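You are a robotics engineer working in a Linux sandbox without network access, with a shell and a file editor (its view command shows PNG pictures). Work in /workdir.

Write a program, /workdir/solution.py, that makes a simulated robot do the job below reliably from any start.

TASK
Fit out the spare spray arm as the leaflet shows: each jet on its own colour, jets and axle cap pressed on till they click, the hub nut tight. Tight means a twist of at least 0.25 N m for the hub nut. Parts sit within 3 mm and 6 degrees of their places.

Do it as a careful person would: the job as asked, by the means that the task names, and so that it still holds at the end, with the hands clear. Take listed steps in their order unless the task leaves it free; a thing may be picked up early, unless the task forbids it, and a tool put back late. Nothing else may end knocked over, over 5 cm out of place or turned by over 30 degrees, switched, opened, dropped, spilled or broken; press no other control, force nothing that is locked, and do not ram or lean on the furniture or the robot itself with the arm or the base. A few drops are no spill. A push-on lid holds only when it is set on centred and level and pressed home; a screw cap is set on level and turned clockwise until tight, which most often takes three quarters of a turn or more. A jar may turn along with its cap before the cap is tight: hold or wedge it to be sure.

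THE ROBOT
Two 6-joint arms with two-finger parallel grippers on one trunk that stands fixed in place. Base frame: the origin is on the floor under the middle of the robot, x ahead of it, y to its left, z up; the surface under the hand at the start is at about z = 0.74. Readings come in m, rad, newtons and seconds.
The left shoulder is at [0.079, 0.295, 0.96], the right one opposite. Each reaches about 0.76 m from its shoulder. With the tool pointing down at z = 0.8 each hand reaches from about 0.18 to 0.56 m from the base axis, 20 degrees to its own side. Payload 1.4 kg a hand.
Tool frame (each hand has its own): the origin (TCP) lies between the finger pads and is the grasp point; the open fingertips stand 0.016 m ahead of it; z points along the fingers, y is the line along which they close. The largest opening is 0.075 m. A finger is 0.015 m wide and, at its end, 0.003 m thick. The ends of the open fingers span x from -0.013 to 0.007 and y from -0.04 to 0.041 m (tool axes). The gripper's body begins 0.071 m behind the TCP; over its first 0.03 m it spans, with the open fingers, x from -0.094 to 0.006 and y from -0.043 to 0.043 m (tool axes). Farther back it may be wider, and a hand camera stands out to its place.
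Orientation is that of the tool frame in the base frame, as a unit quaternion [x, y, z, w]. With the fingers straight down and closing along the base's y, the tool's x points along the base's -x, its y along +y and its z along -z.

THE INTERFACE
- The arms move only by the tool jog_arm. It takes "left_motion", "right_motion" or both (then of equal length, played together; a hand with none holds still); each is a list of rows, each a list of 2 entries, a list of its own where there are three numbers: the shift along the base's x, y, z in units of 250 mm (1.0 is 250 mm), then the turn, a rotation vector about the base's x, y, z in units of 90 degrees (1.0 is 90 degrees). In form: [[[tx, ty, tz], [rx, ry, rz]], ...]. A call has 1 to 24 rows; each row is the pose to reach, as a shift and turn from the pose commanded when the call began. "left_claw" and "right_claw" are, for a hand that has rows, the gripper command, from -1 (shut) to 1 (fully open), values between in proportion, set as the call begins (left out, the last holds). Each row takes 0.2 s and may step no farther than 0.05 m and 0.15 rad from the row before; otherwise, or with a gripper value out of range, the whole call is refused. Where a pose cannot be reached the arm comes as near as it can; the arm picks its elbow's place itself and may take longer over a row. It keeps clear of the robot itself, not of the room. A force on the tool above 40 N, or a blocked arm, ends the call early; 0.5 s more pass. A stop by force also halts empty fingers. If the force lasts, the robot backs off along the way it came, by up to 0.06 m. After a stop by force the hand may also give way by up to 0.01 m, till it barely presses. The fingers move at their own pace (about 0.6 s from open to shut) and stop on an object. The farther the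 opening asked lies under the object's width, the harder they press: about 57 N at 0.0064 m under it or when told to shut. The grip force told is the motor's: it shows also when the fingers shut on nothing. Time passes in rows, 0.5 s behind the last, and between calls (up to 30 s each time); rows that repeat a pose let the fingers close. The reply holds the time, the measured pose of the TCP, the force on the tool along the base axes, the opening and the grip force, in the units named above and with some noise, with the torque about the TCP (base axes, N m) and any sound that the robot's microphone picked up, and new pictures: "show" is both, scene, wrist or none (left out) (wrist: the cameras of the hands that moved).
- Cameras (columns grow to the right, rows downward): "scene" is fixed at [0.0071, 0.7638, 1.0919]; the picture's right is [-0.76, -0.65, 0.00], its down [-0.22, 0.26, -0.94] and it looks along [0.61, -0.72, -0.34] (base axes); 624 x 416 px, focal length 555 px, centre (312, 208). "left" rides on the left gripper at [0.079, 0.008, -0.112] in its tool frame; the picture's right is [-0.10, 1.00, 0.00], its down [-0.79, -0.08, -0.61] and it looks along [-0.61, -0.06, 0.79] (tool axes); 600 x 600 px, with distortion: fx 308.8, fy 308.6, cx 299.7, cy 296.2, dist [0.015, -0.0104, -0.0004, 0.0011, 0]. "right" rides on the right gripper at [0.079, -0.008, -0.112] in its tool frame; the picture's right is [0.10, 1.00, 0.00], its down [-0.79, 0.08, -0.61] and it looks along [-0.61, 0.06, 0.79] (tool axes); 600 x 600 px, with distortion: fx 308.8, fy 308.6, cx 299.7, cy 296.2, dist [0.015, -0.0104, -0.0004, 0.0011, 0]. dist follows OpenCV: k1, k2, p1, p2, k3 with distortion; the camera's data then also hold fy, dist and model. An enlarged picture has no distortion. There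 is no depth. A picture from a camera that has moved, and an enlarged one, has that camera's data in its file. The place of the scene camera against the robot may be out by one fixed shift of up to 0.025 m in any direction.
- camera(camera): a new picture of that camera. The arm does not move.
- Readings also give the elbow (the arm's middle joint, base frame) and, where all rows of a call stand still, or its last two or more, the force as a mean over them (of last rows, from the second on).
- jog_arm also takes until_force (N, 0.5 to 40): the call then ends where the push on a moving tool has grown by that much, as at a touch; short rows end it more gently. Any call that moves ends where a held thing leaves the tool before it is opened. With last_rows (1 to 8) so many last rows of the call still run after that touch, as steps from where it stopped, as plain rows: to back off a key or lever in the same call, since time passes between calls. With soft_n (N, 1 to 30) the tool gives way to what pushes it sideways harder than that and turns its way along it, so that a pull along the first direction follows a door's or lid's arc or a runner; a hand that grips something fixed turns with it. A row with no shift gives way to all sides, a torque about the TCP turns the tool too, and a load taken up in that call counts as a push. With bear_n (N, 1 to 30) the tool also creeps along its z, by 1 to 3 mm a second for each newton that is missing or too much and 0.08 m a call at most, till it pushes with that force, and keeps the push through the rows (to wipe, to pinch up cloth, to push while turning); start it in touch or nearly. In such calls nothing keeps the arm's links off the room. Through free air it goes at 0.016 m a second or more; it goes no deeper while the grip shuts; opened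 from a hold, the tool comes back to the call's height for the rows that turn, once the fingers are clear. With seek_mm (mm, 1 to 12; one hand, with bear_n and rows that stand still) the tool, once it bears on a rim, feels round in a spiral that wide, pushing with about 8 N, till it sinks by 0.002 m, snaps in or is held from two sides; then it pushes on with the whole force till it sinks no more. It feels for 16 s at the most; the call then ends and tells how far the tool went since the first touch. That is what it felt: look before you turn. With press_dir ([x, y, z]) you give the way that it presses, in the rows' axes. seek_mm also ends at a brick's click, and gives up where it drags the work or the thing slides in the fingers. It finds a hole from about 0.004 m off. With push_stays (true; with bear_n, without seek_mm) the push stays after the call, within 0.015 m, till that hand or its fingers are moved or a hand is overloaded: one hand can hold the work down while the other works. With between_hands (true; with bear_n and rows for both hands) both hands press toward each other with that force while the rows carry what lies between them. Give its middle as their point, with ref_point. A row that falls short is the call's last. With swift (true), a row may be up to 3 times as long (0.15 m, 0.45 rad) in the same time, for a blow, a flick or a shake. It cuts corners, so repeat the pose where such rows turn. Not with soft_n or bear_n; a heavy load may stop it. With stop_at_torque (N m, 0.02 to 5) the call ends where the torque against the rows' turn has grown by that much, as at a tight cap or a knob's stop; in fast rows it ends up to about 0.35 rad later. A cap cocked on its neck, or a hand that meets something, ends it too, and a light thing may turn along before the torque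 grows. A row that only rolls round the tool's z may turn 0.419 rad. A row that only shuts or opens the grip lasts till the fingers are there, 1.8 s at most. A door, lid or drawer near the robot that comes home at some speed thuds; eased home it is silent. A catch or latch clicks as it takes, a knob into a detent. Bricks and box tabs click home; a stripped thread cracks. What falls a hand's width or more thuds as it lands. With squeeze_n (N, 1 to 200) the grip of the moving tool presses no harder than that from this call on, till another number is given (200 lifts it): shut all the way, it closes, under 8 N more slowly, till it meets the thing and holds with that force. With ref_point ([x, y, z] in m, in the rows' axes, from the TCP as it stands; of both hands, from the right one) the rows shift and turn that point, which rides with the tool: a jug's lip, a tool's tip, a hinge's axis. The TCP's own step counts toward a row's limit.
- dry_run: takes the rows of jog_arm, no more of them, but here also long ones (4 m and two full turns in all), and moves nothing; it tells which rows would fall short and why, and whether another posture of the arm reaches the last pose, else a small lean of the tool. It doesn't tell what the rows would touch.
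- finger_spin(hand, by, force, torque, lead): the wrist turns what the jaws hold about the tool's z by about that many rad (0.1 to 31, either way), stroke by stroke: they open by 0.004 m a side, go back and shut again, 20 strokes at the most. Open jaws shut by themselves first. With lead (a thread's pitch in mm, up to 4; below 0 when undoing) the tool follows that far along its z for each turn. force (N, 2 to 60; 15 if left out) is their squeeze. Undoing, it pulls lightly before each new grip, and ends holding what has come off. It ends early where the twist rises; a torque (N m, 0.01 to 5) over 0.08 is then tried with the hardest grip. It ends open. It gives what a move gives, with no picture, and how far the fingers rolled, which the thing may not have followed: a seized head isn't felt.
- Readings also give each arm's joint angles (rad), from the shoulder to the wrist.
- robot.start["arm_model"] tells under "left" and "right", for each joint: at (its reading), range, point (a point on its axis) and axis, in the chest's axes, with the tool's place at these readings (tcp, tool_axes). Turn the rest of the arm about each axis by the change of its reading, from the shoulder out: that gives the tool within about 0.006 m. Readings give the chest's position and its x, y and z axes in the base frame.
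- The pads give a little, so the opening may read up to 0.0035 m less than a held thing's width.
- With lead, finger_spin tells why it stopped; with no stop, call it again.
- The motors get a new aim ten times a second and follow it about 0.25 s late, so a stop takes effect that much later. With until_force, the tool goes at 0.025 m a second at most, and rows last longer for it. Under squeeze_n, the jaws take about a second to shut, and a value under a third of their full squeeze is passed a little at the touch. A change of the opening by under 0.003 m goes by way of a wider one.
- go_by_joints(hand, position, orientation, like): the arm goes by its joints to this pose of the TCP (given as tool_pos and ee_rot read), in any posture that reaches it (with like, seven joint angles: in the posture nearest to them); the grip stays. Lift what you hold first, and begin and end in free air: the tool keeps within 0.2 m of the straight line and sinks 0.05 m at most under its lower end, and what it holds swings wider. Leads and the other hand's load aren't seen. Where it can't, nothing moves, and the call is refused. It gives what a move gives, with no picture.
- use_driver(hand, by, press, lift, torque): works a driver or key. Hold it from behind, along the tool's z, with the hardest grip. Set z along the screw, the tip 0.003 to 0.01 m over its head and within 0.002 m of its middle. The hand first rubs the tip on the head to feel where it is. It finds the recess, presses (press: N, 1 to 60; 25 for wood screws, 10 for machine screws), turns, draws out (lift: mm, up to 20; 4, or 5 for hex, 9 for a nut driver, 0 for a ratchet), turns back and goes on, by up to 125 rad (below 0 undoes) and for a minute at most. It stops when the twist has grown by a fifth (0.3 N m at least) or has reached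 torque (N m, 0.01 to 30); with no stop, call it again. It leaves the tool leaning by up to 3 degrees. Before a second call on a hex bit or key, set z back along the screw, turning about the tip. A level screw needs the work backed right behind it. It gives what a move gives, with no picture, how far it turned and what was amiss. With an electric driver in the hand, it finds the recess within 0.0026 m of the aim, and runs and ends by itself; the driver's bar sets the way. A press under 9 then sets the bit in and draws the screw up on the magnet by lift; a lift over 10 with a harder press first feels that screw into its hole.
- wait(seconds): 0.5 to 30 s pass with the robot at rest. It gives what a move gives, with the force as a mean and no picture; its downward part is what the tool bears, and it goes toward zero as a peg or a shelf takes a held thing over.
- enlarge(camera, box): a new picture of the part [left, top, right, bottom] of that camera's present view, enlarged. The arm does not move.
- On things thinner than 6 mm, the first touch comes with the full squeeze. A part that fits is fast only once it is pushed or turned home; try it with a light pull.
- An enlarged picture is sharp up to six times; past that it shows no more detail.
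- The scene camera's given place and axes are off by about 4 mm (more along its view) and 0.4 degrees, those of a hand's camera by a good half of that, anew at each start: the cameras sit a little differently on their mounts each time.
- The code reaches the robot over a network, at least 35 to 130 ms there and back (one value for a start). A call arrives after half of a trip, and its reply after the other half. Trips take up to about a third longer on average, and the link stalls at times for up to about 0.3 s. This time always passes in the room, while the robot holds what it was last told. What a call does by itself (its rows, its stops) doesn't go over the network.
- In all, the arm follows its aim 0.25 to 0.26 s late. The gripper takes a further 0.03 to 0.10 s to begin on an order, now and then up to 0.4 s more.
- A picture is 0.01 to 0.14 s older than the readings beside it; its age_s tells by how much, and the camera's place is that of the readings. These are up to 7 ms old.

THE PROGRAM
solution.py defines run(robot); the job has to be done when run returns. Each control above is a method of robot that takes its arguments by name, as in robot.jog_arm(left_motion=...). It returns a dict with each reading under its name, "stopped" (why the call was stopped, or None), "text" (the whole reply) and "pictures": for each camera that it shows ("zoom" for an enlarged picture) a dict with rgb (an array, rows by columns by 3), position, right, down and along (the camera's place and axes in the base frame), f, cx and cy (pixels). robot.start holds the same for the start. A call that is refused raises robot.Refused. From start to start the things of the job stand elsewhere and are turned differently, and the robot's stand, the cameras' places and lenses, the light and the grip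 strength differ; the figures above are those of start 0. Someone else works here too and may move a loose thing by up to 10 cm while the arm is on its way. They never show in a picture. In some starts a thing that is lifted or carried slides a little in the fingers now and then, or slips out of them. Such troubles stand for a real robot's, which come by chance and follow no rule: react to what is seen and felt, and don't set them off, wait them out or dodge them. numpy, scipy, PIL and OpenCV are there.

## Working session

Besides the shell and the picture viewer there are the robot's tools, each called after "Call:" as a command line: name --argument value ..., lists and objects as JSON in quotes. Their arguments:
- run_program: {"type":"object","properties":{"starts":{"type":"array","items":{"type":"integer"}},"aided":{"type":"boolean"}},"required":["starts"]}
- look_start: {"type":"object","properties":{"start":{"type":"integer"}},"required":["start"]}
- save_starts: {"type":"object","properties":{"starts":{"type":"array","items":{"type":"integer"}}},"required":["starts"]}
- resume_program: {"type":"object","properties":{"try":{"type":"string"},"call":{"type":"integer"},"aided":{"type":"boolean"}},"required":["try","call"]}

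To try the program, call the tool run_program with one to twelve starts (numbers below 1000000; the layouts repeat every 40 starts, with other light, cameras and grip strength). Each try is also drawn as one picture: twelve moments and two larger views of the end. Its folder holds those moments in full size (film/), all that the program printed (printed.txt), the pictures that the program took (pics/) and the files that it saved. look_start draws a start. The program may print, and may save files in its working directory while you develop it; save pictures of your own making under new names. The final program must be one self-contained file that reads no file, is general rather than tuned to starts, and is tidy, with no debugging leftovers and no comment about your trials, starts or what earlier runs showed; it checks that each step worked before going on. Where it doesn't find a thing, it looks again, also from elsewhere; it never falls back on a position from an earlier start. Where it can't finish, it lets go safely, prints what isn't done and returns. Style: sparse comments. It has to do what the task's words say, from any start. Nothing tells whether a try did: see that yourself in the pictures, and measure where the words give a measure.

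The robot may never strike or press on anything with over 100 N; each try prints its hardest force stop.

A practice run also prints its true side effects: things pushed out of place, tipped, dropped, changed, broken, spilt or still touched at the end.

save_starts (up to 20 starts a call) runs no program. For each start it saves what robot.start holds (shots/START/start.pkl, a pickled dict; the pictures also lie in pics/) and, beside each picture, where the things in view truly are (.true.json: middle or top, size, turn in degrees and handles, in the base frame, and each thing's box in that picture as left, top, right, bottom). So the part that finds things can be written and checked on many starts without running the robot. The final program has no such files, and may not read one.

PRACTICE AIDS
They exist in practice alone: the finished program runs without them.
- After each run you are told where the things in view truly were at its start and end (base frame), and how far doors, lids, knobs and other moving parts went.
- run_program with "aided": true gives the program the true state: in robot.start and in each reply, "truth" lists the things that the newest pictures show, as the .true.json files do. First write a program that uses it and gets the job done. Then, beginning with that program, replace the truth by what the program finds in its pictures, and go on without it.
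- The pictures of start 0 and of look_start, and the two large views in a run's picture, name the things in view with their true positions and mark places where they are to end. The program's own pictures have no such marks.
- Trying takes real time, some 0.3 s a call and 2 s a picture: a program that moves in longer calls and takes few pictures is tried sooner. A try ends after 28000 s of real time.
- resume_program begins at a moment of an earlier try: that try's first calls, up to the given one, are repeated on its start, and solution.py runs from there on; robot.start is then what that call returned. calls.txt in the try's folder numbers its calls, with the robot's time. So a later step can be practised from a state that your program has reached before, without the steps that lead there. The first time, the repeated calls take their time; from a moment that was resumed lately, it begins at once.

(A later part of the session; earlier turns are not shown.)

Call:
run_program --starts '[53,93,105,402,403,404,406,407,410,412,414,415]' --aided true

```text
start 53: the program ran to its end; ended at 965 s after 722 calls; force stops 0; side effects: none; picture: runs/032_start53/film.png
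truly, at the start (base frame, m): spare spray arm middle [0.479, 0.014, 0.766], turned -90.0 degrees; hub seal middle [0.419, 0.313, 0.755], turned -90.0 degrees; bearing bush middle [0.418, 0.465, 0.746], turned -146.0 degrees; thrust washer middle [0.494, -0.283, 0.754], turned -90.0 degrees; spray disc middle [0.401, -0.211, 0.747], turned -43.0 degrees; red spray jet middle [0.58, 0.237, 0.748], turned 141.0 degrees; blue spray jet middle [0.626, 0.338, 0.748], turned -155.0 degrees; yellow spray jet middle [0.361, -0.172, 0.748], turned 9.0 degrees; blue spray jet middle [0.287, 0.495, 0.748], turned -68.0 degrees; yellow spray jet middle [0.639, 0.407, 0.748], turned -173.0 degrees; blue spray jet middle [0.655, -0.253, 0.748], turned 60.0 degrees; red spray jet middle [0.605, 0.17, 0.748], turned -80.0 degrees; hub nut middle [0.296, 0.151, 0.748], turned 158.0 degrees; axle cap middle [0.291, -0.214, 0.748], turned 69.0 degrees; grey narrow tray middle [0.454, 0.349, 0.747], turned -90.0 degrees; beige narrow tray middle [0.454, -0.321, 0.747], turned -90.0 degrees
truly, at the end (base frame, m): spare spray arm middle [0.488, 0.013, 0.766], turned -93.0 degrees; hub seal middle [0.488, 0.012, 0.763], turned -117.0 degrees; bearing bush middle [0.488, 0.012, 0.772], turned 146.0 degrees; spray disc middle [0.481, -0.137, 0.77], turned -80.0 degrees; blue spray jet middle [0.498, 0.167, 0.766], turned -165.0 degrees; yellow spray jet middle [0.48, -0.047, 0.766], turned 55.0 degrees; blue spray jet middle [0.497, 0.084, 0.766], turned -129.0 degrees; yellow spray jet middle [0.489, 0.128, 0.766], turned 162.0 degrees; blue spray jet middle [0.489, -0.085, 0.766], turned 72.0 degrees; red spray jet middle [0.497, 0.207, 0.766], turned -81.0 degrees; hub nut middle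 [0.488, 0.013, 0.786], turned 161.0 degrees; axle cap middle [0.482, -0.137, 0.786], turned 41.0 degrees; green glass cloth middle [0.44, 0.566, 0.764], its own corners [[0.485, 0.61, 0.743], [0.451, 0.505, 0.741], [0.496, 0.52, 0.77], [0.414, 0.677, 0.741]], 20% lying open; red tea towel middle [0.473, -0.513, 0.76], its own corners [[0.356, -0.518, 0.741], [0.448, -0.553, 0.741], [0.602, -0.462, 0.741], [0.509, -0.543, 0.774]], 17% lying open; grey narrow tray middle [0.454, 0.349, 0.747], turned -90.0 degrees; beige narrow tray middle [0.454, -0.321, 0.747], turned -90.0 degrees
done 13

start 93: the program ran to its end; ended at 910 s after 680 calls; force stops 0; side effects: none; picture: runs/032_start93/film.png
truly, at the start (base frame, m): spare spray arm middle [0.479, 0.014, 0.766], turned -90.0 degrees; hub seal middle [0.419, 0.313, 0.755], turned -90.0 degrees; bearing bush middle [0.418, 0.465, 0.746], turned -146.0 degrees; thrust washer middle [0.494, -0.283, 0.754], turned -90.0 degrees; spray disc middle [0.401, -0.211, 0.747], turned -43.0 degrees; red spray jet middle [0.58, 0.237, 0.748], turned 141.0 degrees; blue spray jet middle [0.626, 0.338, 0.748], turned -155.0 degrees; yellow spray jet middle [0.361, -0.172, 0.748], turned 9.0 degrees; blue spray jet middle [0.287, 0.495, 0.748], turned -68.0 degrees; yellow spray jet middle [0.639, 0.407, 0.748], turned -173.0 degrees; blue spray jet middle [0.655, -0.253, 0.748], turned 60.0 degrees; red spray jet middle [0.605, 0.17, 0.748], turned -80.0 degrees; hub nut middle [0.296, 0.151, 0.748], turned 158.0 degrees; axle cap middle [0.291, -0.214, 0.748], turned 69.0 degrees; grey narrow tray middle [0.454, 0.349, 0.747], turned -90.0 degrees; beige narrow tray middle [0.454, -0.321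, 0.747], turned -90.0 degrees
truly, at the end (base frame, m): spare spray arm middle [0.492, 0.012, 0.766], turned -95.0 degrees; hub seal middle [0.492, 0.011, 0.763], turned -119.0 degrees; bearing bush middle [0.491, 0.012, 0.772], turned 144.0 degrees; spray disc middle [0.478, -0.138, 0.77], turned -80.0 degrees; blue spray jet middle [0.508, 0.166, 0.766], turned -168.0 degrees; yellow spray jet middle [0.481, -0.047, 0.766], turned 63.0 degrees; blue spray jet middle [0.504, 0.083, 0.766], turned -141.0 degrees; yellow spray jet middle [0.497, 0.127, 0.766], turned 160.0 degrees; blue spray jet middle [0.488, -0.085, 0.766], turned 69.0 degrees; red spray jet middle [0.508, 0.206, 0.766], turned -73.0 degrees; hub nut middle [0.492, 0.012, 0.786], turned 159.0 degrees; axle cap middle [0.479, -0.138, 0.786], turned 41.0 degrees; green glass cloth middle [0.441, 0.566, 0.764], its own corners [[0.485, 0.61, 0.743], [0.451, 0.505, 0.741], [0.497, 0.521, 0.771], [0.414, 0.677, 0.741]], 20% lying open; red tea towel middle [0.473, -0.513, 0.76], its own corners [[0.356, -0.518, 0.741], [0.448, -0.553, 0.741], [0.602, -0.462, 0.741], [0.509, -0.543, 0.774]], 17% lying open; grey narrow tray middle [0.454, 0.349, 0.747], turned -90.0 degrees; beige narrow tray middle [0.454, -0.321, 0.747], turned -90.0 degrees
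done 13

start 105: the program ran to its end; ended at 908 s after 662 calls; force stops 0; side effects: none; picture: runs/032_start105/film.png
truly, at the start (base frame, m): spare spray arm middle [0.515, -0.163, 0.766], turned -90.0 degrees; hub seal middle [0.454, 0.137, 0.755], turned -90.0 degrees; bearing bush middle [0.674, 0.072, 0.746], turned -174.0 degrees; thrust washer middle [0.529, -0.46, 0.754], turned -90.0 degrees; spray disc middle [0.42, -0.543, 0.751], turned -68.0 degrees; red spray jet middle [0.731, 0.227, 0.748], turned 167.0 degrees; blue spray jet middle [0.75, 0.117, 0.748], turned -3.0 degrees; yellow spray jet middle [0.621, -0.347, 0.748], turned 69.0 degrees; blue spray jet middle [0.581, 0.218, 0.752], turned -176.0 degrees; yellow spray jet middle [0.352, -0.044, 0.748], turned 83.0 degrees; blue spray jet middle [0.655, -0.401, 0.748], turned -176.0 degrees; red spray jet middle [0.328, 0.246, 0.748], turned 118.0 degrees; hub nut middle [0.332, 0.022, 0.748], turned -16.0 degrees; axle cap middle [0.337, -0.343, 0.748], turned -152.0 degrees; green glass cloth middle [0.476, 0.39, 0.764], its own corners [[0.521, 0.433, 0.743], [0.487, 0.328, 0.741], [0.533, 0.345, 0.773], [0.449, 0.5, 0.741]], 20% lying open; grey narrow tray middle [0.489, 0.173, 0.747], turned -90.0 degrees
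truly, at the end (base frame, m): spare spray arm middle [0.513, -0.165, 0.766], turned -94.0 degrees; hub seal middle [0.512, -0.165, 0.763], turned -138.0 degrees; bearing bush middle [0.512, -0.165, 0.772], turned 155.0 degrees; spray disc middle [0.502, -0.315, 0.77], turned -60.0 degrees; red spray jet middle [0.499, -0.363, 0.766], turned 120.0 degrees; blue spray jet middle [0.524, -0.094, 0.766], turned -35.0 degrees; yellow spray jet middle [0.502, -0.225, 0.766], turned 90.0 degrees; blue spray jet middle [0.526, -0.011, 0.766], turned 166.0 degrees; yellow spray jet middle [0.517, -0.05, 0.766], turned 67.0 degrees; blue spray jet middle [0.511, -0.262, 0.766], turned -165.0 degrees; red spray jet middle [0.526, 0.029, 0.766], turned 116.0 degrees; hub nut middle [0.513, -0.165, 0.786], turned -56.0 degrees; axle cap middle [0.502, -0.315, 0.786], turned -145.0 degrees; beige narrow tray middle [0.489, -0.498, 0.747], turned -90.0 degrees; green glass cloth middle [0.476, 0.39, 0.764], its own corners [[0.521, 0.433, 0.743], [0.487, 0.328, 0.741], [0.533, 0.345, 0.773], [0.449, 0.5, 0.741]], 20% lying open; red tea towel middle [0.509, -0.69, 0.76], its own corners [[0.392, -0.695, 0.741], [0.483, -0.73, 0.741], [0.637, -0.639, 0.741], [0.544, -0.72, 0.774]], 17% lying open
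done 13

start 402: the program ran to its end; ended at 788 s after 593 calls; force stops 0; side effects: none; picture: runs/032_start402/film.png
truly, at the start (base frame, m): spare spray arm middle [0.443, -0.016, 0.766], turned -100.0 degrees; hub seal middle [0.384, 0.278, 0.755], turned -90.0 degrees; bearing bush middle [0.39, 0.42, 0.746], turned 44.0 degrees; thrust washer middle [0.472, -0.349, 0.754], turned -83.0 degrees; spray disc middle [0.333, -0.382, 0.751], turned -162.0 degrees; red spray jet middle [0.677, 0.385, 0.748], turned -141.0 degrees; blue spray jet middle [0.546, 0.372, 0.752], turned -105.0 degrees; yellow spray jet middle [0.537, -0.233, 0.748], turned -140.0 degrees; blue spray jet middle [0.238, 0.09, 0.748], turned -22.0 degrees; yellow spray jet middle [0.568, 0.198, 0.748], turned 167.0 degrees; blue spray jet middle [0.505, -0.4, 0.752], turned 45.0 degrees; red spray jet middle [0.268, 0.2, 0.748], turned 5.0 degrees; hub nut middle [0.445, 0.369, 0.752], turned -97.0 degrees; axle cap middle [0.321, -0.24, 0.748], turned -179.0 degrees; grey narrow tray middle [0.419, 0.314, 0.747], turned -90.0 degrees; beige narrow tray middle [0.437, -0.392, 0.747], turned -83.0 degrees
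truly, at the end (base frame, m): spare spray arm middle [0.439, -0.015, 0.766], turned -103.0 degrees; spray disc middle [0.405, -0.161, 0.77], turned -137.0 degrees; red spray jet middle [0.394, -0.207, 0.766], turned 171.0 degrees; blue spray jet middle [0.477, 0.136, 0.766], turned -120.0 degrees; yellow spray jet middle [0.42, -0.072, 0.766], turned -149.0 degrees; blue spray jet middle [0.461, 0.054, 0.766], turned 35.0 degrees; yellow spray jet middle [0.462, 0.098, 0.766], turned 156.0 degrees; blue spray jet middle [0.422, -0.11, 0.766], turned 73.0 degrees; red spray jet middle [0.484, 0.175, 0.766], turned 58.0 degrees; hub nut middle [0.439, -0.015, 0.786], turned -73.0 degrees; axle cap middle [0.405, -0.161, 0.786], turned -179.0 degrees; green glass cloth middle [0.405, 0.531, 0.764], its own corners [[0.45, 0.575, 0.743], [0.416, 0.47, 0.741], [0.463, 0.487, 0.773], [0.378, 0.642, 0.741]], 20% lying open; red tea towel middle [0.438, -0.549, 0.76], its own corners [[0.321, -0.554, 0.741], [0.413, -0.588, 0.741], [0.566, -0.497, 0.741], [0.474, -0.579, 0.774]], 17% lying open; beige narrow tray middle [0.437, -0.392, 0.747], turned -83.0 degrees; grey narrow tray middle [0.419, 0.314, 0.747], turned -90.0 degrees
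done 13

start 403: the program ran to its end; ended at 974 s after 724 calls; force stops 0; side effects: none; picture: runs/032_start403/film.png
truly, at the start (base frame, m): spare spray arm middle [0.515, -0.021, 0.766], turned -90.0 degrees; hub seal middle [0.454, 0.278, 0.755], turned -90.0 degrees; bearing bush middle [0.581, 0.34, 0.75], turned -44.0 degrees; thrust washer middle [0.529, -0.318, 0.754], turned -90.0 degrees; spray disc middle [0.708, -0.432, 0.747], turned -170.0 degrees; red spray jet middle [0.383, 0.383, 0.752], turned -131.0 degrees; blue spray jet middle [0.415, 0.209, 0.748], turned -111.0 degrees; yellow spray jet middle [0.442, -0.258, 0.748], turned -138.0 degrees; blue spray jet middle [0.728, 0.39, 0.748], turned 171.0 degrees; yellow spray jet middle [0.368, 0.279, 0.752], turned -41.0 degrees; blue spray jet middle [0.351, -0.299, 0.752], turned -152.0 degrees; red spray jet middle [0.603, 0.181, 0.748], turned -87.0 degrees; hub nut middle [0.672, 0.278, 0.748], turned -90.0 degrees; axle cap middle [0.569, -0.355, 0.752], turned -70.0 degrees; grey narrow tray middle [0.489, 0.314, 0.747], turned -90.0 degrees; beige narrow tray middle [0.489, -0.356, 0.747], turned -90.0 degrees
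truly, at the end (base frame, m): spare spray arm middle [0.504, -0.019, 0.766], turned -97.0 degrees; hub seal middle [0.504, -0.02, 0.763], turned -123.0 degrees; bearing bush middle [0.504, -0.02, 0.772], turned -93.0 degrees; spray disc middle [0.486, -0.167, 0.77], turned 149.0 degrees; red spray jet middle [0.528, 0.174, 0.766], turned -45.0 degrees; blue spray jet middle [0.526, 0.134, 0.766], turned -127.0 degrees; yellow spray jet middle [0.491, -0.078, 0.766], turned 161.0 degrees; blue spray jet middle [0.519, 0.052, 0.766], turned 118.0 degrees; yellow spray jet middle [0.514, 0.095, 0.766], turned -63.0 degrees; blue spray jet middle [0.497, -0.116, 0.766], turned -147.0 degrees; red spray jet middle [0.48, -0.216, 0.766], turned -144.0 degrees; hub nut middle [0.504, -0.019, 0.786], turned -135.0 degrees; axle cap middle [0.486, -0.168, 0.786], turned -56.0 degrees; green glass cloth middle [0.476, 0.531, 0.764], its own corners [[0.521, 0.575, 0.743], [0.487, 0.47, 0.741], [0.533, 0.487, 0.773], [0.449, 0.642, 0.741]], 20% lying open; red tea towel middle [0.509, -0.549, 0.76], its own corners [[0.392, -0.554, 0.741], [0.483, -0.588, 0.741], [0.637, -0.497, 0.741], [0.544, -0.579, 0.774]], 17% lying open; beige narrow tray middle [0.489, -0.356, 0.747], turned -90.0 degrees
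done 13

start 404: the program ran to its end; ended at 889 s after 658 calls; force stops 1, the hardest at 40 N; side effects: none; picture: runs/032_start404/film.png
truly, at the start (base frame, m): spare spray arm middle [0.515, -0.092, 0.766], turned -90.0 degrees; hub seal middle [0.454, 0.207, 0.755], turned -90.0 degrees; bearing bush middle [0.425, 0.346, 0.746], turned -170.0 degrees; thrust washer middle [0.534, -0.38, 0.754], turned -89.0 degrees; spray disc middle [0.712, -0.453, 0.747], turned 44.0 degrees; red spray jet middle [0.608, 0.106, 0.748], turned 72.0 degrees; blue spray jet middle [0.594, 0.382, 0.748], turned 38.0 degrees; yellow spray jet middle [0.579, -0.459, 0.752], turned 139.0 degrees; blue spray jet middle [0.348, 0.021, 0.748], turned 109.0 degrees; yellow spray jet middle [0.485, 0.297, 0.752], turned -38.0 degrees; blue spray jet middle [0.575, -0.323, 0.748], turned 156.0 degrees; red spray jet middle [0.339, 0.39, 0.748], turned 169.0 degrees; hub nut middle [0.395, 0.093, 0.748], turned -110.0 degrees; axle cap middle [0.363, -0.429, 0.752], turned 39.0 degrees; beige narrow tray middle [0.495, -0.419, 0.747], turned -89.0 degrees; green glass cloth middle [0.476, 0.46, 0.764], its own corners [[0.521, 0.504, 0.743], [0.487, 0.399, 0.741], [0.533, 0.416, 0.773], [0.449, 0.571, 0.741]], 20% lying open
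truly, at the end (base frame, m): spare spray arm middle [0.516, -0.095, 0.766], turned -93.0 degrees; hub seal middle [0.516, -0.095, 0.763], turned -124.0 degrees; bearing bush middle [0.516, -0.095, 0.772], turned 65.0 degrees; spray disc middle [0.508, -0.244, 0.77], turned 19.0 degrees; red spray jet middle [0.526, 0.1, 0.766], turned 90.0 degrees; blue spray jet middle [0.515, -0.192, 0.766], turned -22.0 degrees; yellow spray jet middle [0.506, -0.154, 0.766], turned 173.0 degrees; blue spray jet middle [0.527, 0.06, 0.766], turned 123.0 degrees; yellow spray jet middle [0.518, 0.02, 0.766], turned -62.0 degrees; blue spray jet middle [0.525, -0.023, 0.766], turned 95.0 degrees; red spray jet middle [0.505, -0.293, 0.766], turned 107.0 degrees; hub nut middle [0.516, -0.095, 0.786], turned -140.0 degrees; axle cap middle [0.508, -0.245, 0.786], turned 46.0 degrees; green glass cloth middle [0.476, 0.46, 0.764], its own corners [[0.521, 0.504, 0.743], [0.487, 0.399, 0.741], [0.533, 0.416, 0.773], [0.449, 0.571, 0.741]], 20% lying open; red tea towel middle [0.509, -0.619, 0.76], its own corners [[0.392, -0.624, 0.741], [0.483, -0.659, 0.741], [0.637, -0.568, 0.741], [0.544, -0.649, 0.774]], 17% lying open; beige narrow tray middle [0.495, -0.419, 0.747], turned -89.0 degrees
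done 13

start 406: the program ran to its end; ended at 929 s after 681 calls; force stops 0; side effects: none; picture: runs/032_start406/film.png
truly, at the start (base frame, m): spare spray arm middle [0.55, 0.014, 0.766], turned -90.0 degrees; hub seal middle [0.49, 0.313, 0.755], turned -90.0 degrees; bearing bush middle [0.433, 0.362, 0.75], turned -17.0 degrees; thrust washer middle [0.572, -0.304, 0.754], turned -88.0 degrees; spray disc middle [0.488, -0.341, 0.751], turned 151.0 degrees; red spray jet middle [0.631, 0.329, 0.752], turned -147.0 degrees; blue spray jet middle [0.391, 0.247, 0.748], turned -13.0 degrees; yellow spray jet middle [0.401, -0.189, 0.748], turned -54.0 degrees; blue spray jet middle [0.354, 0.279, 0.748], turned 160.0 degrees; yellow spray jet middle [0.736, 0.309, 0.748], turned 162.0 degrees; blue spray jet middle [0.43, -0.165, 0.748], turned 17.0 degrees; red spray jet middle [0.43, 0.185, 0.748], turned -130.0 degrees; hub nut middle [0.376, 0.16, 0.748], turned -123.0 degrees; axle cap middle [0.655, -0.303, 0.752], turned -51.0 degrees; red tea towel middle [0.544, -0.513, 0.76], its own corners [[0.427, -0.518, 0.741], [0.519, -0.553, 0.741], [0.672, -0.462, 0.741], [0.58, -0.543, 0.774]], 17% lying open; beige narrow tray middle [0.533, -0.344, 0.747], turned -88.0 degrees
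truly, at the end (base frame, m): spare spray arm middle [0.565, 0.012, 0.766], turned -95.0 degrees; hub seal middle [0.565, 0.012, 0.763], turned -127.0 degrees; bearing bush middle [0.565, 0.012, 0.772], turned -63.0 degrees; spray disc middle [0.552, -0.137, 0.77], turned 106.0 degrees; blue spray jet middle [0.58, 0.167, 0.766], turned 17.0 degrees; yellow spray jet middle [0.554, -0.047, 0.766], turned -79.0 degrees; blue spray jet middle [0.577, 0.084, 0.766], turned 142.0 degrees; yellow spray jet middle [0.57, 0.127, 0.766], turned 147.0 degrees; blue spray jet middle [0.562, -0.085, 0.766], turned 16.0 degrees; red spray jet middle [0.581, 0.207, 0.766], turned -128.0 degrees; hub nut middle [0.565, 0.012, 0.786], turned -156.0 degrees; axle cap middle [0.552, -0.137, 0.786], turned -44.0 degrees; green glass cloth middle [0.511, 0.567, 0.764], its own corners [[0.556, 0.61, 0.743], [0.522, 0.505, 0.741], [0.569, 0.522, 0.773], [0.484, 0.677, 0.741]], 20% lying open; red tea towel middle [0.544, -0.513, 0.76], its own corners [[0.427, -0.518, 0.741], [0.519, -0.553, 0.741], [0.672, -0.462, 0.741], [0.58, -0.543, 0.774]], 17% lying open; grey narrow tray middle [0.525, 0.35, 0.747], turned -90.0 degrees; beige narrow tray middle [0.533, -0.344, 0.747], turned -88.0 degrees
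done 13

start 407: the program ran to its end; ended at 785 s after 606 calls; force stops 0; side effects: none; picture: runs/032_start407/film.png
truly, at the start (base frame, m): spare spray arm middle [0.444, 0.049, 0.766], turned -90.0 degrees; hub seal middle [0.384, 0.349, 0.755], turned -90.0 degrees; bearing bush middle [0.314, 0.423, 0.75], turned -90.0 degrees; thrust washer middle [0.488, -0.257, 0.754], turned -79.0 degrees; spray disc middle [0.356, -0.317, 0.751], turned 155.0 degrees; red spray jet middle [0.292, 0.326, 0.752], turned -66.0 degrees; blue spray jet middle [0.645, 0.502, 0.748], turned 41.0 degrees; yellow spray jet middle [0.448, -0.283, 0.752], turned 147.0 degrees; blue spray jet middle [0.343, 0.481, 0.748], turned 108.0 degrees; yellow spray jet middle [0.267, 0.263, 0.748], turned -179.0 degrees; blue spray jet middle [0.253, -0.215, 0.748], turned -164.0 degrees; red spray jet middle [0.316, 0.24, 0.748], turned -38.0 degrees; hub nut middle [0.427, 0.43, 0.752], turned -163.0 degrees; axle cap middle [0.503, -0.331, 0.752], turned -79.0 degrees; grey narrow tray middle [0.419, 0.385, 0.747], turned -90.0 degrees; red tea towel middle [0.438, -0.478, 0.76], its own corners [[0.321, -0.483, 0.741], [0.413, -0.518, 0.741], [0.566, -0.427, 0.741], [0.474, -0.508, 0.774]], 17% lying open
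truly, at the end (base frame, m): spare spray arm middle [0.448, 0.047, 0.766], turned -91.0 degrees; bearing bush middle [0.448, 0.047, 0.772], turned -136.0 degrees; spray disc middle [0.447, -0.103, 0.77], turned 102.0 degrees; red spray jet middle [0.446, -0.151, 0.766], turned -174.0 degrees; blue spray jet middle [0.455, 0.119, 0.766], turned 6.0 degrees; yellow spray jet middle [0.441, -0.013, 0.766], turned 162.0 degrees; blue spray jet middle [0.453, 0.202, 0.766], turned 14.0 degrees; yellow spray jet middle [0.445, 0.162, 0.766], turned -140.0 degrees; blue spray jet middle [0.452, -0.05, 0.766], turned 155.0 degrees; hub nut middle [0.448, 0.047, 0.786], turned 91.0 degrees; axle cap middle [0.446, -0.103, 0.786], turned -61.0 degrees; green glass cloth middle [0.405, 0.602, 0.764], its own corners [[0.45, 0.645, 0.743], [0.416, 0.541, 0.741], [0.463, 0.557, 0.773], [0.378, 0.713, 0.741]], 20% lying open; red tea towel middle [0.438, -0.478, 0.76], its own corners [[0.321, -0.483, 0.741], [0.413, -0.518, 0.741], [0.566, -0.427, 0.741], [0.474, -0.508, 0.774]], 17% lying open; grey narrow tray middle [0.418, 0.385, 0.747], turned -90.0 degrees; beige narrow tray middle [0.456, -0.302, 0.747], turned -79.0 degrees
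done 13

start 410: the program ran to its end; ended at 801 s after 613 calls; force stops 0; side effects: none; picture: runs/032_start410/film.png
truly, at the start (base frame, m): spare spray arm middle [0.444, -0.163, 0.766], turned -90.0 degrees; hub seal middle [0.384, 0.137, 0.755], turned -90.0 degrees; bearing bush middle [0.642, 0.106, 0.746], turned -116.0 degrees; thrust washer middle [0.459, -0.46, 0.754], turned -90.0 degrees; spray disc middle [0.292, -0.324, 0.747], turned 56.0 degrees; red spray jet middle [0.237, -0.024, 0.748], turned -154.0 degrees; blue spray jet middle [0.634, 0.226, 0.748], turned 92.0 degrees; yellow spray jet middle [0.548, -0.566, 0.752], turned -69.0 degrees; blue spray jet middle [0.284, 0.211, 0.752], turned 125.0 degrees; yellow spray jet middle [0.328, 0.031, 0.748], turned -75.0 degrees; blue spray jet middle [0.584, -0.6, 0.748], turned 14.0 degrees; red spray jet middle [0.283, 0.305, 0.748], turned 154.0 degrees; hub nut middle [0.52, 0.192, 0.752], turned 125.0 degrees; axle cap middle [0.25, -0.456, 0.748], turned -162.0 degrees; green glass cloth middle [0.405, 0.39, 0.764], its own corners [[0.45, 0.433, 0.743], [0.416, 0.328, 0.741], [0.462, 0.345, 0.773], [0.378, 0.5, 0.741]], 20% lying open; beige narrow tray middle [0.419, -0.498, 0.747], turned -90.0 degrees
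truly, at the end (base frame, m): spare spray arm middle [0.444, -0.166, 0.766], turned -91.0 degrees; hub seal middle [0.444, -0.167, 0.763], turned -132.0 degrees; bearing bush middle [0.444, -0.166, 0.772], turned -140.0 degrees; spray disc middle [0.441, -0.316, 0.77], turned 10.0 degrees; red spray jet middle [0.448, 0.029, 0.766], turned -107.0 degrees; blue spray jet middle [0.452, -0.095, 0.766], turned 54.0 degrees; yellow spray jet middle [0.437, -0.226, 0.766], turned 21.0 degrees; blue spray jet middle [0.45, -0.012, 0.766], turned 114.0 degrees; yellow spray jet middle [0.443, -0.051, 0.766], turned -64.0 degrees; blue spray jet middle [0.447, -0.263, 0.766], turned 47.0 degrees; red spray jet middle [0.44, -0.364, 0.766], turned 71.0 degrees; hub nut middle [0.444, -0.166, 0.786], turned 72.0 degrees; axle cap middle [0.441, -0.316, 0.786], turned -174.0 degrees; beige narrow tray middle [0.419, -0.497, 0.747], turned -90.0 degrees; green glass cloth middle [0.405, 0.39, 0.764], its own corners [[0.45, 0.433, 0.743], [0.416, 0.328, 0.741], [0.462, 0.345, 0.773], [0.378, 0.5, 0.741]], 20% lying open; red tea towel middle [0.438, -0.69, 0.76], its own corners [[0.321, -0.695, 0.741], [0.413, -0.73, 0.741], [0.566, -0.639, 0.741], [0.474, -0.72, 0.774]], 17% lying open
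done 13

start 412: the program ran to its end; ended at 871 s after 627 calls; force stops 0; side effects: none; picture: runs/032_start412/film.png
truly, at the start (base frame, m): spare spray arm middle [0.515, -0.021, 0.766], turned -90.0 degrees; hub seal middle [0.454, 0.278, 0.755], turned -90.0 degrees; bearing bush middle [0.682, 0.235, 0.746], turned -167.0 degrees; thrust washer middle [0.529, -0.318, 0.754], turned -90.0 degrees; spray disc middle [0.473, -0.398, 0.751], turned 88.0 degrees; red spray jet middle [0.337, 0.097, 0.748], turned -132.0 degrees; blue spray jet middle [0.328, 0.415, 0.748], turned 10.0 degrees; yellow spray jet middle [0.656, -0.247, 0.748], turned -127.0 degrees; blue spray jet middle [0.364, 0.127, 0.748], turned -32.0 degrees; yellow spray jet middle [0.614, 0.421, 0.748], turned -174.0 degrees; blue spray jet middle [0.377, -0.455, 0.748], turned 44.0 degrees; red spray jet middle [0.64, 0.185, 0.748], turned 100.0 degrees; hub nut middle [0.315, 0.261, 0.748], turned 75.0 degrees; axle cap middle [0.575, -0.357, 0.752], turned -11.0 degrees; grey narrow tray middle [0.489, 0.314, 0.747], turned -90.0 degrees; beige narrow tray middle [0.489, -0.356, 0.747], turned -90.0 degrees
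truly, at the end (base frame, m): spare spray arm middle [0.52, -0.023, 0.766], turned -91.0 degrees; hub seal middle [0.52, -0.024, 0.763], turned -118.0 degrees; bearing bush middle [0.52, -0.023, 0.772], turned 175.0 degrees; spray disc middle [0.518, -0.174, 0.77], turned -156.0 degrees; red spray jet middle [0.523, 0.172, 0.766], turned -111.0 degrees; blue spray jet middle [0.527, 0.048, 0.766], turned -50.0 degrees; yellow spray jet middle [0.513, -0.083, 0.766], turned -127.0 degrees; blue spray jet middle [0.526, 0.131, 0.766], turned -23.0 degrees; yellow spray jet middle [0.518, 0.092, 0.766], turned 159.0 degrees; blue spray jet middle [0.523, -0.121, 0.766], turned 126.0 degrees; hub nut middle [0.52, -0.023, 0.786], turned 7.0 degrees; axle cap middle [0.518, -0.173, 0.786], turned 1.0 degrees; green glass cloth middle [0.476, 0.531, 0.764], its own corners [[0.521, 0.575, 0.743], [0.487, 0.47, 0.741], [0.533, 0.487, 0.773], [0.449, 0.642, 0.741]], 20% lying open; red tea towel middle [0.509, -0.549, 0.76], its own corners [[0.392, -0.554, 0.741], [0.483, -0.588, 0.741], [0.637, -0.497, 0.741], [0.544, -0.579, 0.774]], 17% lying open; beige narrow tray middle [0.489, -0.355, 0.747], turned -90.0 degrees; grey narrow tray middle [0.489, 0.314, 0.747], turned -90.0 degrees
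done 13

start 414: the program ran to its end; ended at 783 s after 610 calls; force stops 0; side effects: none; picture: runs/032_start414/film.png
truly, at the start (base frame, m): spare spray arm middle [0.444, -0.163, 0.766], turned -90.0 degrees; hub seal middle [0.384, 0.137, 0.755], turned -90.0 degrees; bearing bush middle [0.352, 0.3, 0.746], turned 36.0 degrees; thrust washer middle [0.459, -0.46, 0.754], turned -90.0 degrees; spray disc middle [0.351, -0.453, 0.751], turned -132.0 degrees; red spray jet middle [0.247, 0.158, 0.748], turned 110.0 degrees; blue spray jet middle [0.489, 0.158, 0.752], turned 116.0 degrees; yellow spray jet middle [0.261, -0.276, 0.748], turned 37.0 degrees; blue spray jet middle [0.546, 0.044, 0.748], turned -80.0 degrees; yellow spray jet middle [0.269, -0.055, 0.748], turned -166.0 degrees; blue spray jet middle [0.622, -0.579, 0.748], turned -2.0 degrees; red spray jet middle [0.593, 0.064, 0.748], turned 63.0 degrees; hub nut middle [0.419, 0.212, 0.752], turned 60.0 degrees; axle cap middle [0.304, -0.502, 0.752], turned -65.0 degrees; grey narrow tray middle [0.419, 0.173, 0.747], turned -90.0 degrees; green glass cloth middle [0.405, 0.39, 0.764], its own corners [[0.45, 0.433, 0.743], [0.416, 0.328, 0.741], [0.462, 0.345, 0.773], [0.378, 0.5, 0.741]], 20% lying open
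truly, at the end (base frame, m): spare spray arm middle [0.448, -0.167, 0.766], turned -89.0 degrees; hub seal middle [0.448, -0.167, 0.763], turned -133.0 degrees; bearing bush middle [0.448, -0.167, 0.772], turned -27.0 degrees; spray disc middle [0.45, -0.317, 0.77], turned -125.0 degrees; red spray jet middle [0.446, 0.028, 0.766], turned 53.0 degrees; blue spray jet middle [0.453, -0.095, 0.766], turned 80.0 degrees; blue spray jet middle [0.449, -0.012, 0.766], turned -80.0 degrees; yellow spray jet middle [0.443, -0.052, 0.766], turned -119.0 degrees; red spray jet middle [0.45, -0.365, 0.766], turned 18.0 degrees; hub nut middle [0.448, -0.167, 0.786], turned 17.0 degrees; axle cap middle [0.45, -0.317, 0.786], turned -38.0 degrees; beige narrow tray middle [0.419, -0.498, 0.747], turned -90.0 degrees; green glass cloth middle [0.405, 0.39, 0.764], its own corners [[0.45, 0.433, 0.743], [0.416, 0.328, 0.741], [0.462, 0.345, 0.773], [0.378, 0.5, 0.741]], 20% lying open; red tea towel middle [0.438, -0.69, 0.76], its own corners [[0.321, -0.695, 0.741], [0.413, -0.73, 0.741], [0.566, -0.639, 0.741], [0.474, -0.72, 0.774]], 17% lying open; grey narrow tray middle [0.419, 0.173, 0.747], turned -90.0 degrees
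done 13

start 415: the program ran to its end; ended at 786 s after 605 calls; force stops 0; side effects: none; picture: runs/032_start415/film.png
truly, at the start (base frame, m): spare spray arm middle [0.485, -0.056, 0.766], turned -93.0 degrees; hub seal middle [0.419, 0.243, 0.755], turned -90.0 degrees; bearing bush middle [0.323, 0.093, 0.746], turned -50.0 degrees; thrust washer middle [0.494, -0.354, 0.754], turned -90.0 degrees; spray disc middle [0.303, -0.254, 0.747], turned 58.0 degrees; red spray jet middle [0.515, 0.26, 0.752], turned -90.0 degrees; blue spray jet middle [0.65, 0.319, 0.748], turned 60.0 degrees; yellow spray jet middle [0.618, -0.489, 0.748], turned 52.0 degrees; blue spray jet middle [0.286, 0.163, 0.748], turned 37.0 degrees; yellow spray jet middle [0.281, 0.362, 0.748], turned -115.0 degrees; blue spray jet middle [0.435, -0.347, 0.752], turned 178.0 degrees; red spray jet middle [0.264, 0.289, 0.748], turned -144.0 degrees; hub nut middle [0.58, 0.292, 0.752], turned 151.0 degrees; axle cap middle [0.686, -0.316, 0.748], turned 133.0 degrees; grey narrow tray middle [0.454, 0.279, 0.747], turned -90.0 degrees; beige narrow tray middle [0.454, -0.392, 0.747], turned -90.0 degrees
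truly, at the end (base frame, m): spare spray arm middle [0.484, -0.055, 0.766], turned -94.0 degrees; hub seal middle [0.483, -0.055, 0.763], turned -111.0 degrees; bearing bush middle [0.483, -0.056, 0.772], turned -67.0 degrees; spray disc middle [0.474, -0.205, 0.77], turned -7.0 degrees; red spray jet middle [0.496, 0.139, 0.766], turned -92.0 degrees; blue spray jet middle [0.494, 0.016, 0.766], turned 34.0 degrees; yellow spray jet middle [0.474, -0.115, 0.766], turned 86.0 degrees; blue spray jet middle [0.496, 0.099, 0.766], turned 63.0 degrees; yellow spray jet middle [0.487, 0.06, 0.766], turned 176.0 degrees; blue spray jet middle [0.483, -0.153, 0.766], turned -173.0 degrees; hub nut middle [0.484, -0.055, 0.786], turned 106.0 degrees; axle cap middle [0.474, -0.205, 0.786], turned 148.0 degrees; green glass cloth middle [0.441, 0.496, 0.764], its own corners [[0.485, 0.539, 0.743], [0.451, 0.435, 0.741], [0.498, 0.451, 0.773], [0.414, 0.606, 0.741]], 20% lying open; red tea towel middle [0.473, -0.584, 0.76], its own corners [[0.356, -0.589, 0.741], [0.448, -0.624, 0.741], [0.602, -0.533, 0.741], [0.509, -0.614, 0.774]], 17% lying open; beige narrow tray middle [0.454, -0.392, 0.747], turned -90.0 degrees; grey narrow tray middle [0.454, 0.279, 0.747], turned -90.0 degrees
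done 13
```

```bash
cd /workdir; ls; ls runs | tail -20; wc -l src/*.py; cat dev/sum.sh; dev/sum.sh 032 3 200; grep -n '^!' runs/032_start404/log.txt | cut -c1-300; df -h /workdir | tail -1
```

```text
dev
log.txt
pics
runs
shots
solution.py
src
src_012
src_014
src_023
src_024
src_025
src_026
src_027
src_028
src_032
start0
030_start305
030_start65
031_start105
031_start119
031_start225
031_start265
031_start49
031_start65
032_start105
032_start402
032_start403
032_start404
032_start406
032_start407
032_start410
032_start412
032_start414
032_start415
032_start53
032_start93
   175 src/a_geometry.py
   121 src/b_shapes.py
   450 src/c_vision.py
   325 src/d_bench.py
   327 src/e_hand.py
   618 src/f_job.py
  2016 total
#!/bin/bash
# sum.sh NNN : one block per start
for d in /workdir/runs/$1_*; do echo "== $(basename $d) $(grep -E '^(DONE|END)' $d/log.txt | tr '\n' ' ') setdowns $(grep -c '>set_down' $d/log.txt) pushfail $(grep -cE 'push_home.*= False' $d/log.txt) again $(grep -c '>press_again' $d/log.txt) noarm $(grep -cE 'sight_arm v[0-9]{2,3} = None' $d/log.txt)"; grep -E '^(SETBACK|CRASH|[A-Za-z]*Error)' $d/log.txt | sed -E 's/SETBACK in //; s/\([-0-9.,]*\)//g' | cut -c1-${3:-140} | head -${2:-5}; done
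== 032_start105 DONE 13 END cpu 72 clock 908  setdowns 2 pushfail 0 again 0 noarm 2
== 032_start402 DONE 13 END cpu 76 clock 788  setdowns 0 pushfail 0 again 0 noarm 1
== 032_start403 DONE 13 END cpu 83 clock 974  setdowns 2 pushfail 3 again 0 noarm 3
tighten seat[nut 0] : the nut is not to be seen on the hub t758
== 032_start404 DONE 13 END cpu 76 clock 889  setdowns 2 pushfail 0 again 0 noarm 2
== 032_start406 DONE 13 END cpu 75 clock 929  setdowns 2 pushfail 0 again 0 noarm 1
== 032_start407 DONE 13 END cpu 70 clock 785  setdowns 0 pushfail 0 again 0 noarm 2
== 032_start410 DONE 13 END cpu 68 clock 801  setdowns 1 pushfail 0 again 0 noarm 2
== 032_start412 DONE 13 END cpu 71 clock 871  setdowns 1 pushfail 0 again 0 noarm 2
== 032_start414 DONE 13 END cpu 70 clock 783  setdowns 0 pushfail 1 again 0 noarm 2
== 032_start415 DONE 13 END cpu 66 clock 786  setdowns 0 pushfail 0 again 0 noarm 1
== 032_start53 DONE 13 END cpu 85 clock 965  setdowns 3 pushfail 2 again 0 noarm 3
== 032_start93 DONE 13 END cpu 90 clock 910  setdowns 3 pushfail 0 again 0 noarm 3
76:! l 132.2 n1 (504.7,101.5,777.3) (-4.1,24.6) lag(-1.2,-0.1,4.1) (0.2,0.3,-0.2) F(-5.9,2.0,7.5) M(-0.04,0.05,-0.04) gap(14.9)   ['heard: snap']
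111:! l 158.3 n1 (509.5,63.0,777.2) (-18.1,14.9) lag(-1.1,0.4,2.2) (0.1,-0.1,-0.2) F(-0.6,1.2,2.5) M(0.09,0.08,0.00) gap(14.7)   ['heard: snap']
148:! l 194.3 n1 (502.2,20.6,777.1) (-22.3,14.8) lag(-1.4,0.4,3.2) (0.0,0.0,-0.2) F(4.7,-3.2,4.9) M(0.01,0.12,0.01) gap(14.7)   ['heard: snap']
186:! r 238.8 n1 (515.4,-20.3,778.1) (21.8,14.6) lag(-0.9,0.7,3.9) (0.1,0.0,0.3) F(8.8,4.7,4.7) M(-0.06,0.16,0.03) gap(14.7)   ['heard: snap']
222:! r 271.0 n1 (499.8,-154.1,777.4) (18.3,15.0) lag(-1.0,0.1,3.0) (0.1,0.0,-0.2) F(-9.2,-2.5,7.6) M(0.03,0.04,0.00) gap(14.5)   ['heard: snap']
283:! r 342.7 n1 (512.1,-190.0,776.1) (13.7,4.9) lag(-0.2,0.3,3.1) (-0.0,-0.0,-0.0) F(-1.4,-0.6,3.5) M(-0.01,0.05,0.01) gap(14.7)   ['heard: snap']
347:! r 416.4 n1 (504.6,-292.5,776.1) (1.1,5.0) lag(-0.4,-0.4,2.9) (-0.2,-0.2,-0.1) F(-5.6,0.3,3.9) M(-0.07,-0.01,-0.01) gap(14.5)   ['heard: snap']
627:! r 754.2 n21 (506.1,-95.2,797.1) (48.9,9.9) lag(-5.0,0.3,2.7) (-5.8,-4.8,104.7) F(-1.6,-0.9,1.2) M(-0.02,0.00,-0.17) gap(40.3) {'stop_at_torque': 0.38} stopped in row 3 (right hand): the torque grew by the amount asked; the commanded pose is now the measured one ['stopped in row 3 (right hand):
693:! r 827.5 n3 (696.6,-451.3,766.5) (-18.2,38.5) lag(-6.8,-0.8,-13.0) (0.3,1.5,0.8) F(-1.8,0.2,-1.8) M(-0.05,-0.06,-0.01) gap(54.0)  stopped in row 3 (right hand): the force on the tool passed its limit at 40 N (the readings are from after the stop); the commanded pose is now the measured one ['st
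758:! r 881.7 n1 (498.4,-245.4,795.7) (6.8,31.4) lag(2.9,-0.6,3.9) (0.1,-1.2,-0.4) F(-2.6,-0.1,8.1) M(-0.05,0.17,0.03) gap(20.6)   ['heard: snap']
/dev/vda        252G   12G   71G  14% /
```

```bash
cd /workdir; sed -n 678,706p runs/032_start404/log.txt | cut -c1-260; cat runs/032_start404/printed.txt | head; ls runs/032_start404
```

```text
	 r 809.9 n6 (491.5,-245.5,824.4) (8.2,4.7) lag(-3.6,-0.7,-2.4) (0.3,0.4,0.8) F(0.4,0.8,-2.8) M(-0.01,0.01,0.02) gap(35.3)   
 push_home R seat[washer -150] (494.7,-244.6,740.2) = True TRUE(-0.5,-0.4,17.8) tilt0 yaw-72 arm(514.0,-94.0)-4
 sight_arm v124 = [(506.8,-94.8,740.5) R(-0.0,-0.1,-4.5)] 
  part_on_post v125 washer (495.0,-244.3,758.5) 0.029 = fit(495.0,-244.2,759.8)(-0.01,-0.00,1.00) s0.98 n58 q0.99 
 height_on R seat[washer -150] [(506.8,-94.8,740.5) R(-0.0,-0.1,-4.5)] = 0.019 h19.3 TRUE(-0.5,-0.4,17.8) tilt0 yaw-72 arm(514.0,-94.0)-4
>fill seat[disc -150] t810 c589
 plan_pick disc(705.6,-455.5,742.1) w0.95 seat[disc -150] None = [R (y-19 l40 s0.0 r0) None] 
	 r 817.6 n27 (685.9,-450.7,822.0) (-17.8,39.8) lag(-2.0,0.0,1.5) (-0.3,0.3,1.3) F(-11.6,2.1,-0.3) M(0.00,-0.01,0.06) gap(75.0)   
	 r 819.2 n4 (688.6,-451.5,793.9) (-18.0,39.7) lag(-2.9,-1.2,1.5) (-0.1,0.3,1.1) F(-15.3,3.1,0.8) M(-0.06,-0.03,0.02) gap(63.0)   
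 resting_part v127 disc (705.6,-454.3,748.8) [0.740] (0.0,0.0,1000.0) = fit(707.1,-452.5,738.8)(0.00,-0.00,1.00) s0.94 n104 q0.96 
 plan_pick disc(707.1,-452.5,738.8) w1.00 seat[disc -150] [R (y-19 l40 s0.0 r0)] = [R (y-19 l40 s0.0 r0) None] 
 >pick R disc(707.1,-452.5,738.8) w1.00 (y-19 l40 s0.0 r0) t819 c594
	 r 823.6 n15 (698.4,-450.8,761.3) (-18.0,39.4) lag(-3.2,-0.2,-1.0) (0.1,0.6,1.1) F(12.4,-3.6,-3.6) M(-0.03,0.07,0.06) gap(63.0)   
	 r 824.7 n3 (701.4,-451.2,757.7) (-18.0,39.8) lag(-2.1,-0.7,-1.4) (0.0,0.2,1.1) F(-4.7,0.4,-1.7) M(-0.01,-0.04,0.05) gap(63.0)   
	 r 826.2 n1 (703.0,-451.7,761.0) (-18.1,40.0) lag(-0.6,-1.2,2.0) (-0.1,-0.0,1.0) F(-11.6,2.0,1.6) M(-0.04,-0.06,-0.02) gap(54.0)   
! r 827.5 n3 (696.6,-451.3,766.5) (-18.2,38.5) lag(-6.8,-0.8,-13.0) (0.3,1.5,0.8) F(-1.8,0.2,-1.8) M(-0.05,-0.06,-0.01) gap(54.0)  stopped in row 3 (right hand): the force on the tool passed its limit at 40 N (the readings are from after the stop); the command
	 r 837.6 n43 (493.7,-238.7,824.6) (-42.1,40.2) lag(3.3,1.6,6.9) (-0.3,-0.4,0.6) F(2.3,0.5,1.2) M(0.01,0.04,0.06) gap(54.0)   
  held_part v128 disc (498.2,-242.7,805.7) (-6.7,4.6,1000.0) = fit(504.8,-248.5,806.5)(-0.01,0.01,1.00) s0.91 n77 q0.91 
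 measure_load R = None disc(0.4,0.1,23.4)(-0.63,0.00,-0.78) w1.00
 sight_arm v129 = [(507.2,-95.1,740.2) R(0.0,-0.1,-4.7)] 
	 r 839.6 n2 (483.9,-235.6,816.9) (-43.0,39.5) lag(-0.1,-1.0,-0.6) (-0.5,-0.1,-0.3) F(1.4,-0.6,0.4) M(0.03,0.09,0.03) gap(54.0)   
  held_part v130 disc (494.5,-245.6,798.6) (-1.9,9.0,1000.0) = fit(494.9,-245.7,798.5)(-0.00,0.01,1.00) s0.90 n77 q0.90 
 measure_load R = None disc(0.2,0.2,23.6)(-0.63,0.00,-0.78) w1.00
 sight_arm v131 = [(506.9,-94.0,740.4) R(0.1,-0.1,-4.6)] 
	 r 840.6 n1 (482.9,-235.0,816.0) (-43.0,39.6) lag(-0.9,-1.6,0.5) (-0.5,-0.1,-0.3) F(-3.2,-1.5,1.0) M(0.05,0.04,0.04) gap(54.0)   
	 r 841.4 n1 (483.1,-234.7,813.7) (-43.0,39.5) lag(-1.2,-2.2,0.2) (-0.4,0.0,-0.3) F(-4.3,-2.0,0.6) M(0.03,0.08,-0.01) gap(54.0)   
	 r 842.1 n1 (483.6,-234.0,812.0) (-43.0,39.5) lag(-1.1,-2.2,0.5) (-0.4,0.0,-0.3) F(-0.5,-1.1,2.2) M(-0.02,0.07,0.02) gap(54.0)   
	 r 842.9 n1 (483.6,-233.5,810.1) (-43.0,39.5) lag(-1.3,-2.1,0.1) (-0.4,0.0,-0.3) F(-2.2,-1.5,1.6) M(-0.03,0.06,0.10) gap(54.0)   
 sight_arm v132 = [(506.7,-94.2,740.1) R(0.1,-0.0,-4.7)] 
done 13
calls.txt
film
film.png
fits.pkl
log.txt
pics
plans.pkl
printed.txt
solution.py
views.pkl
```

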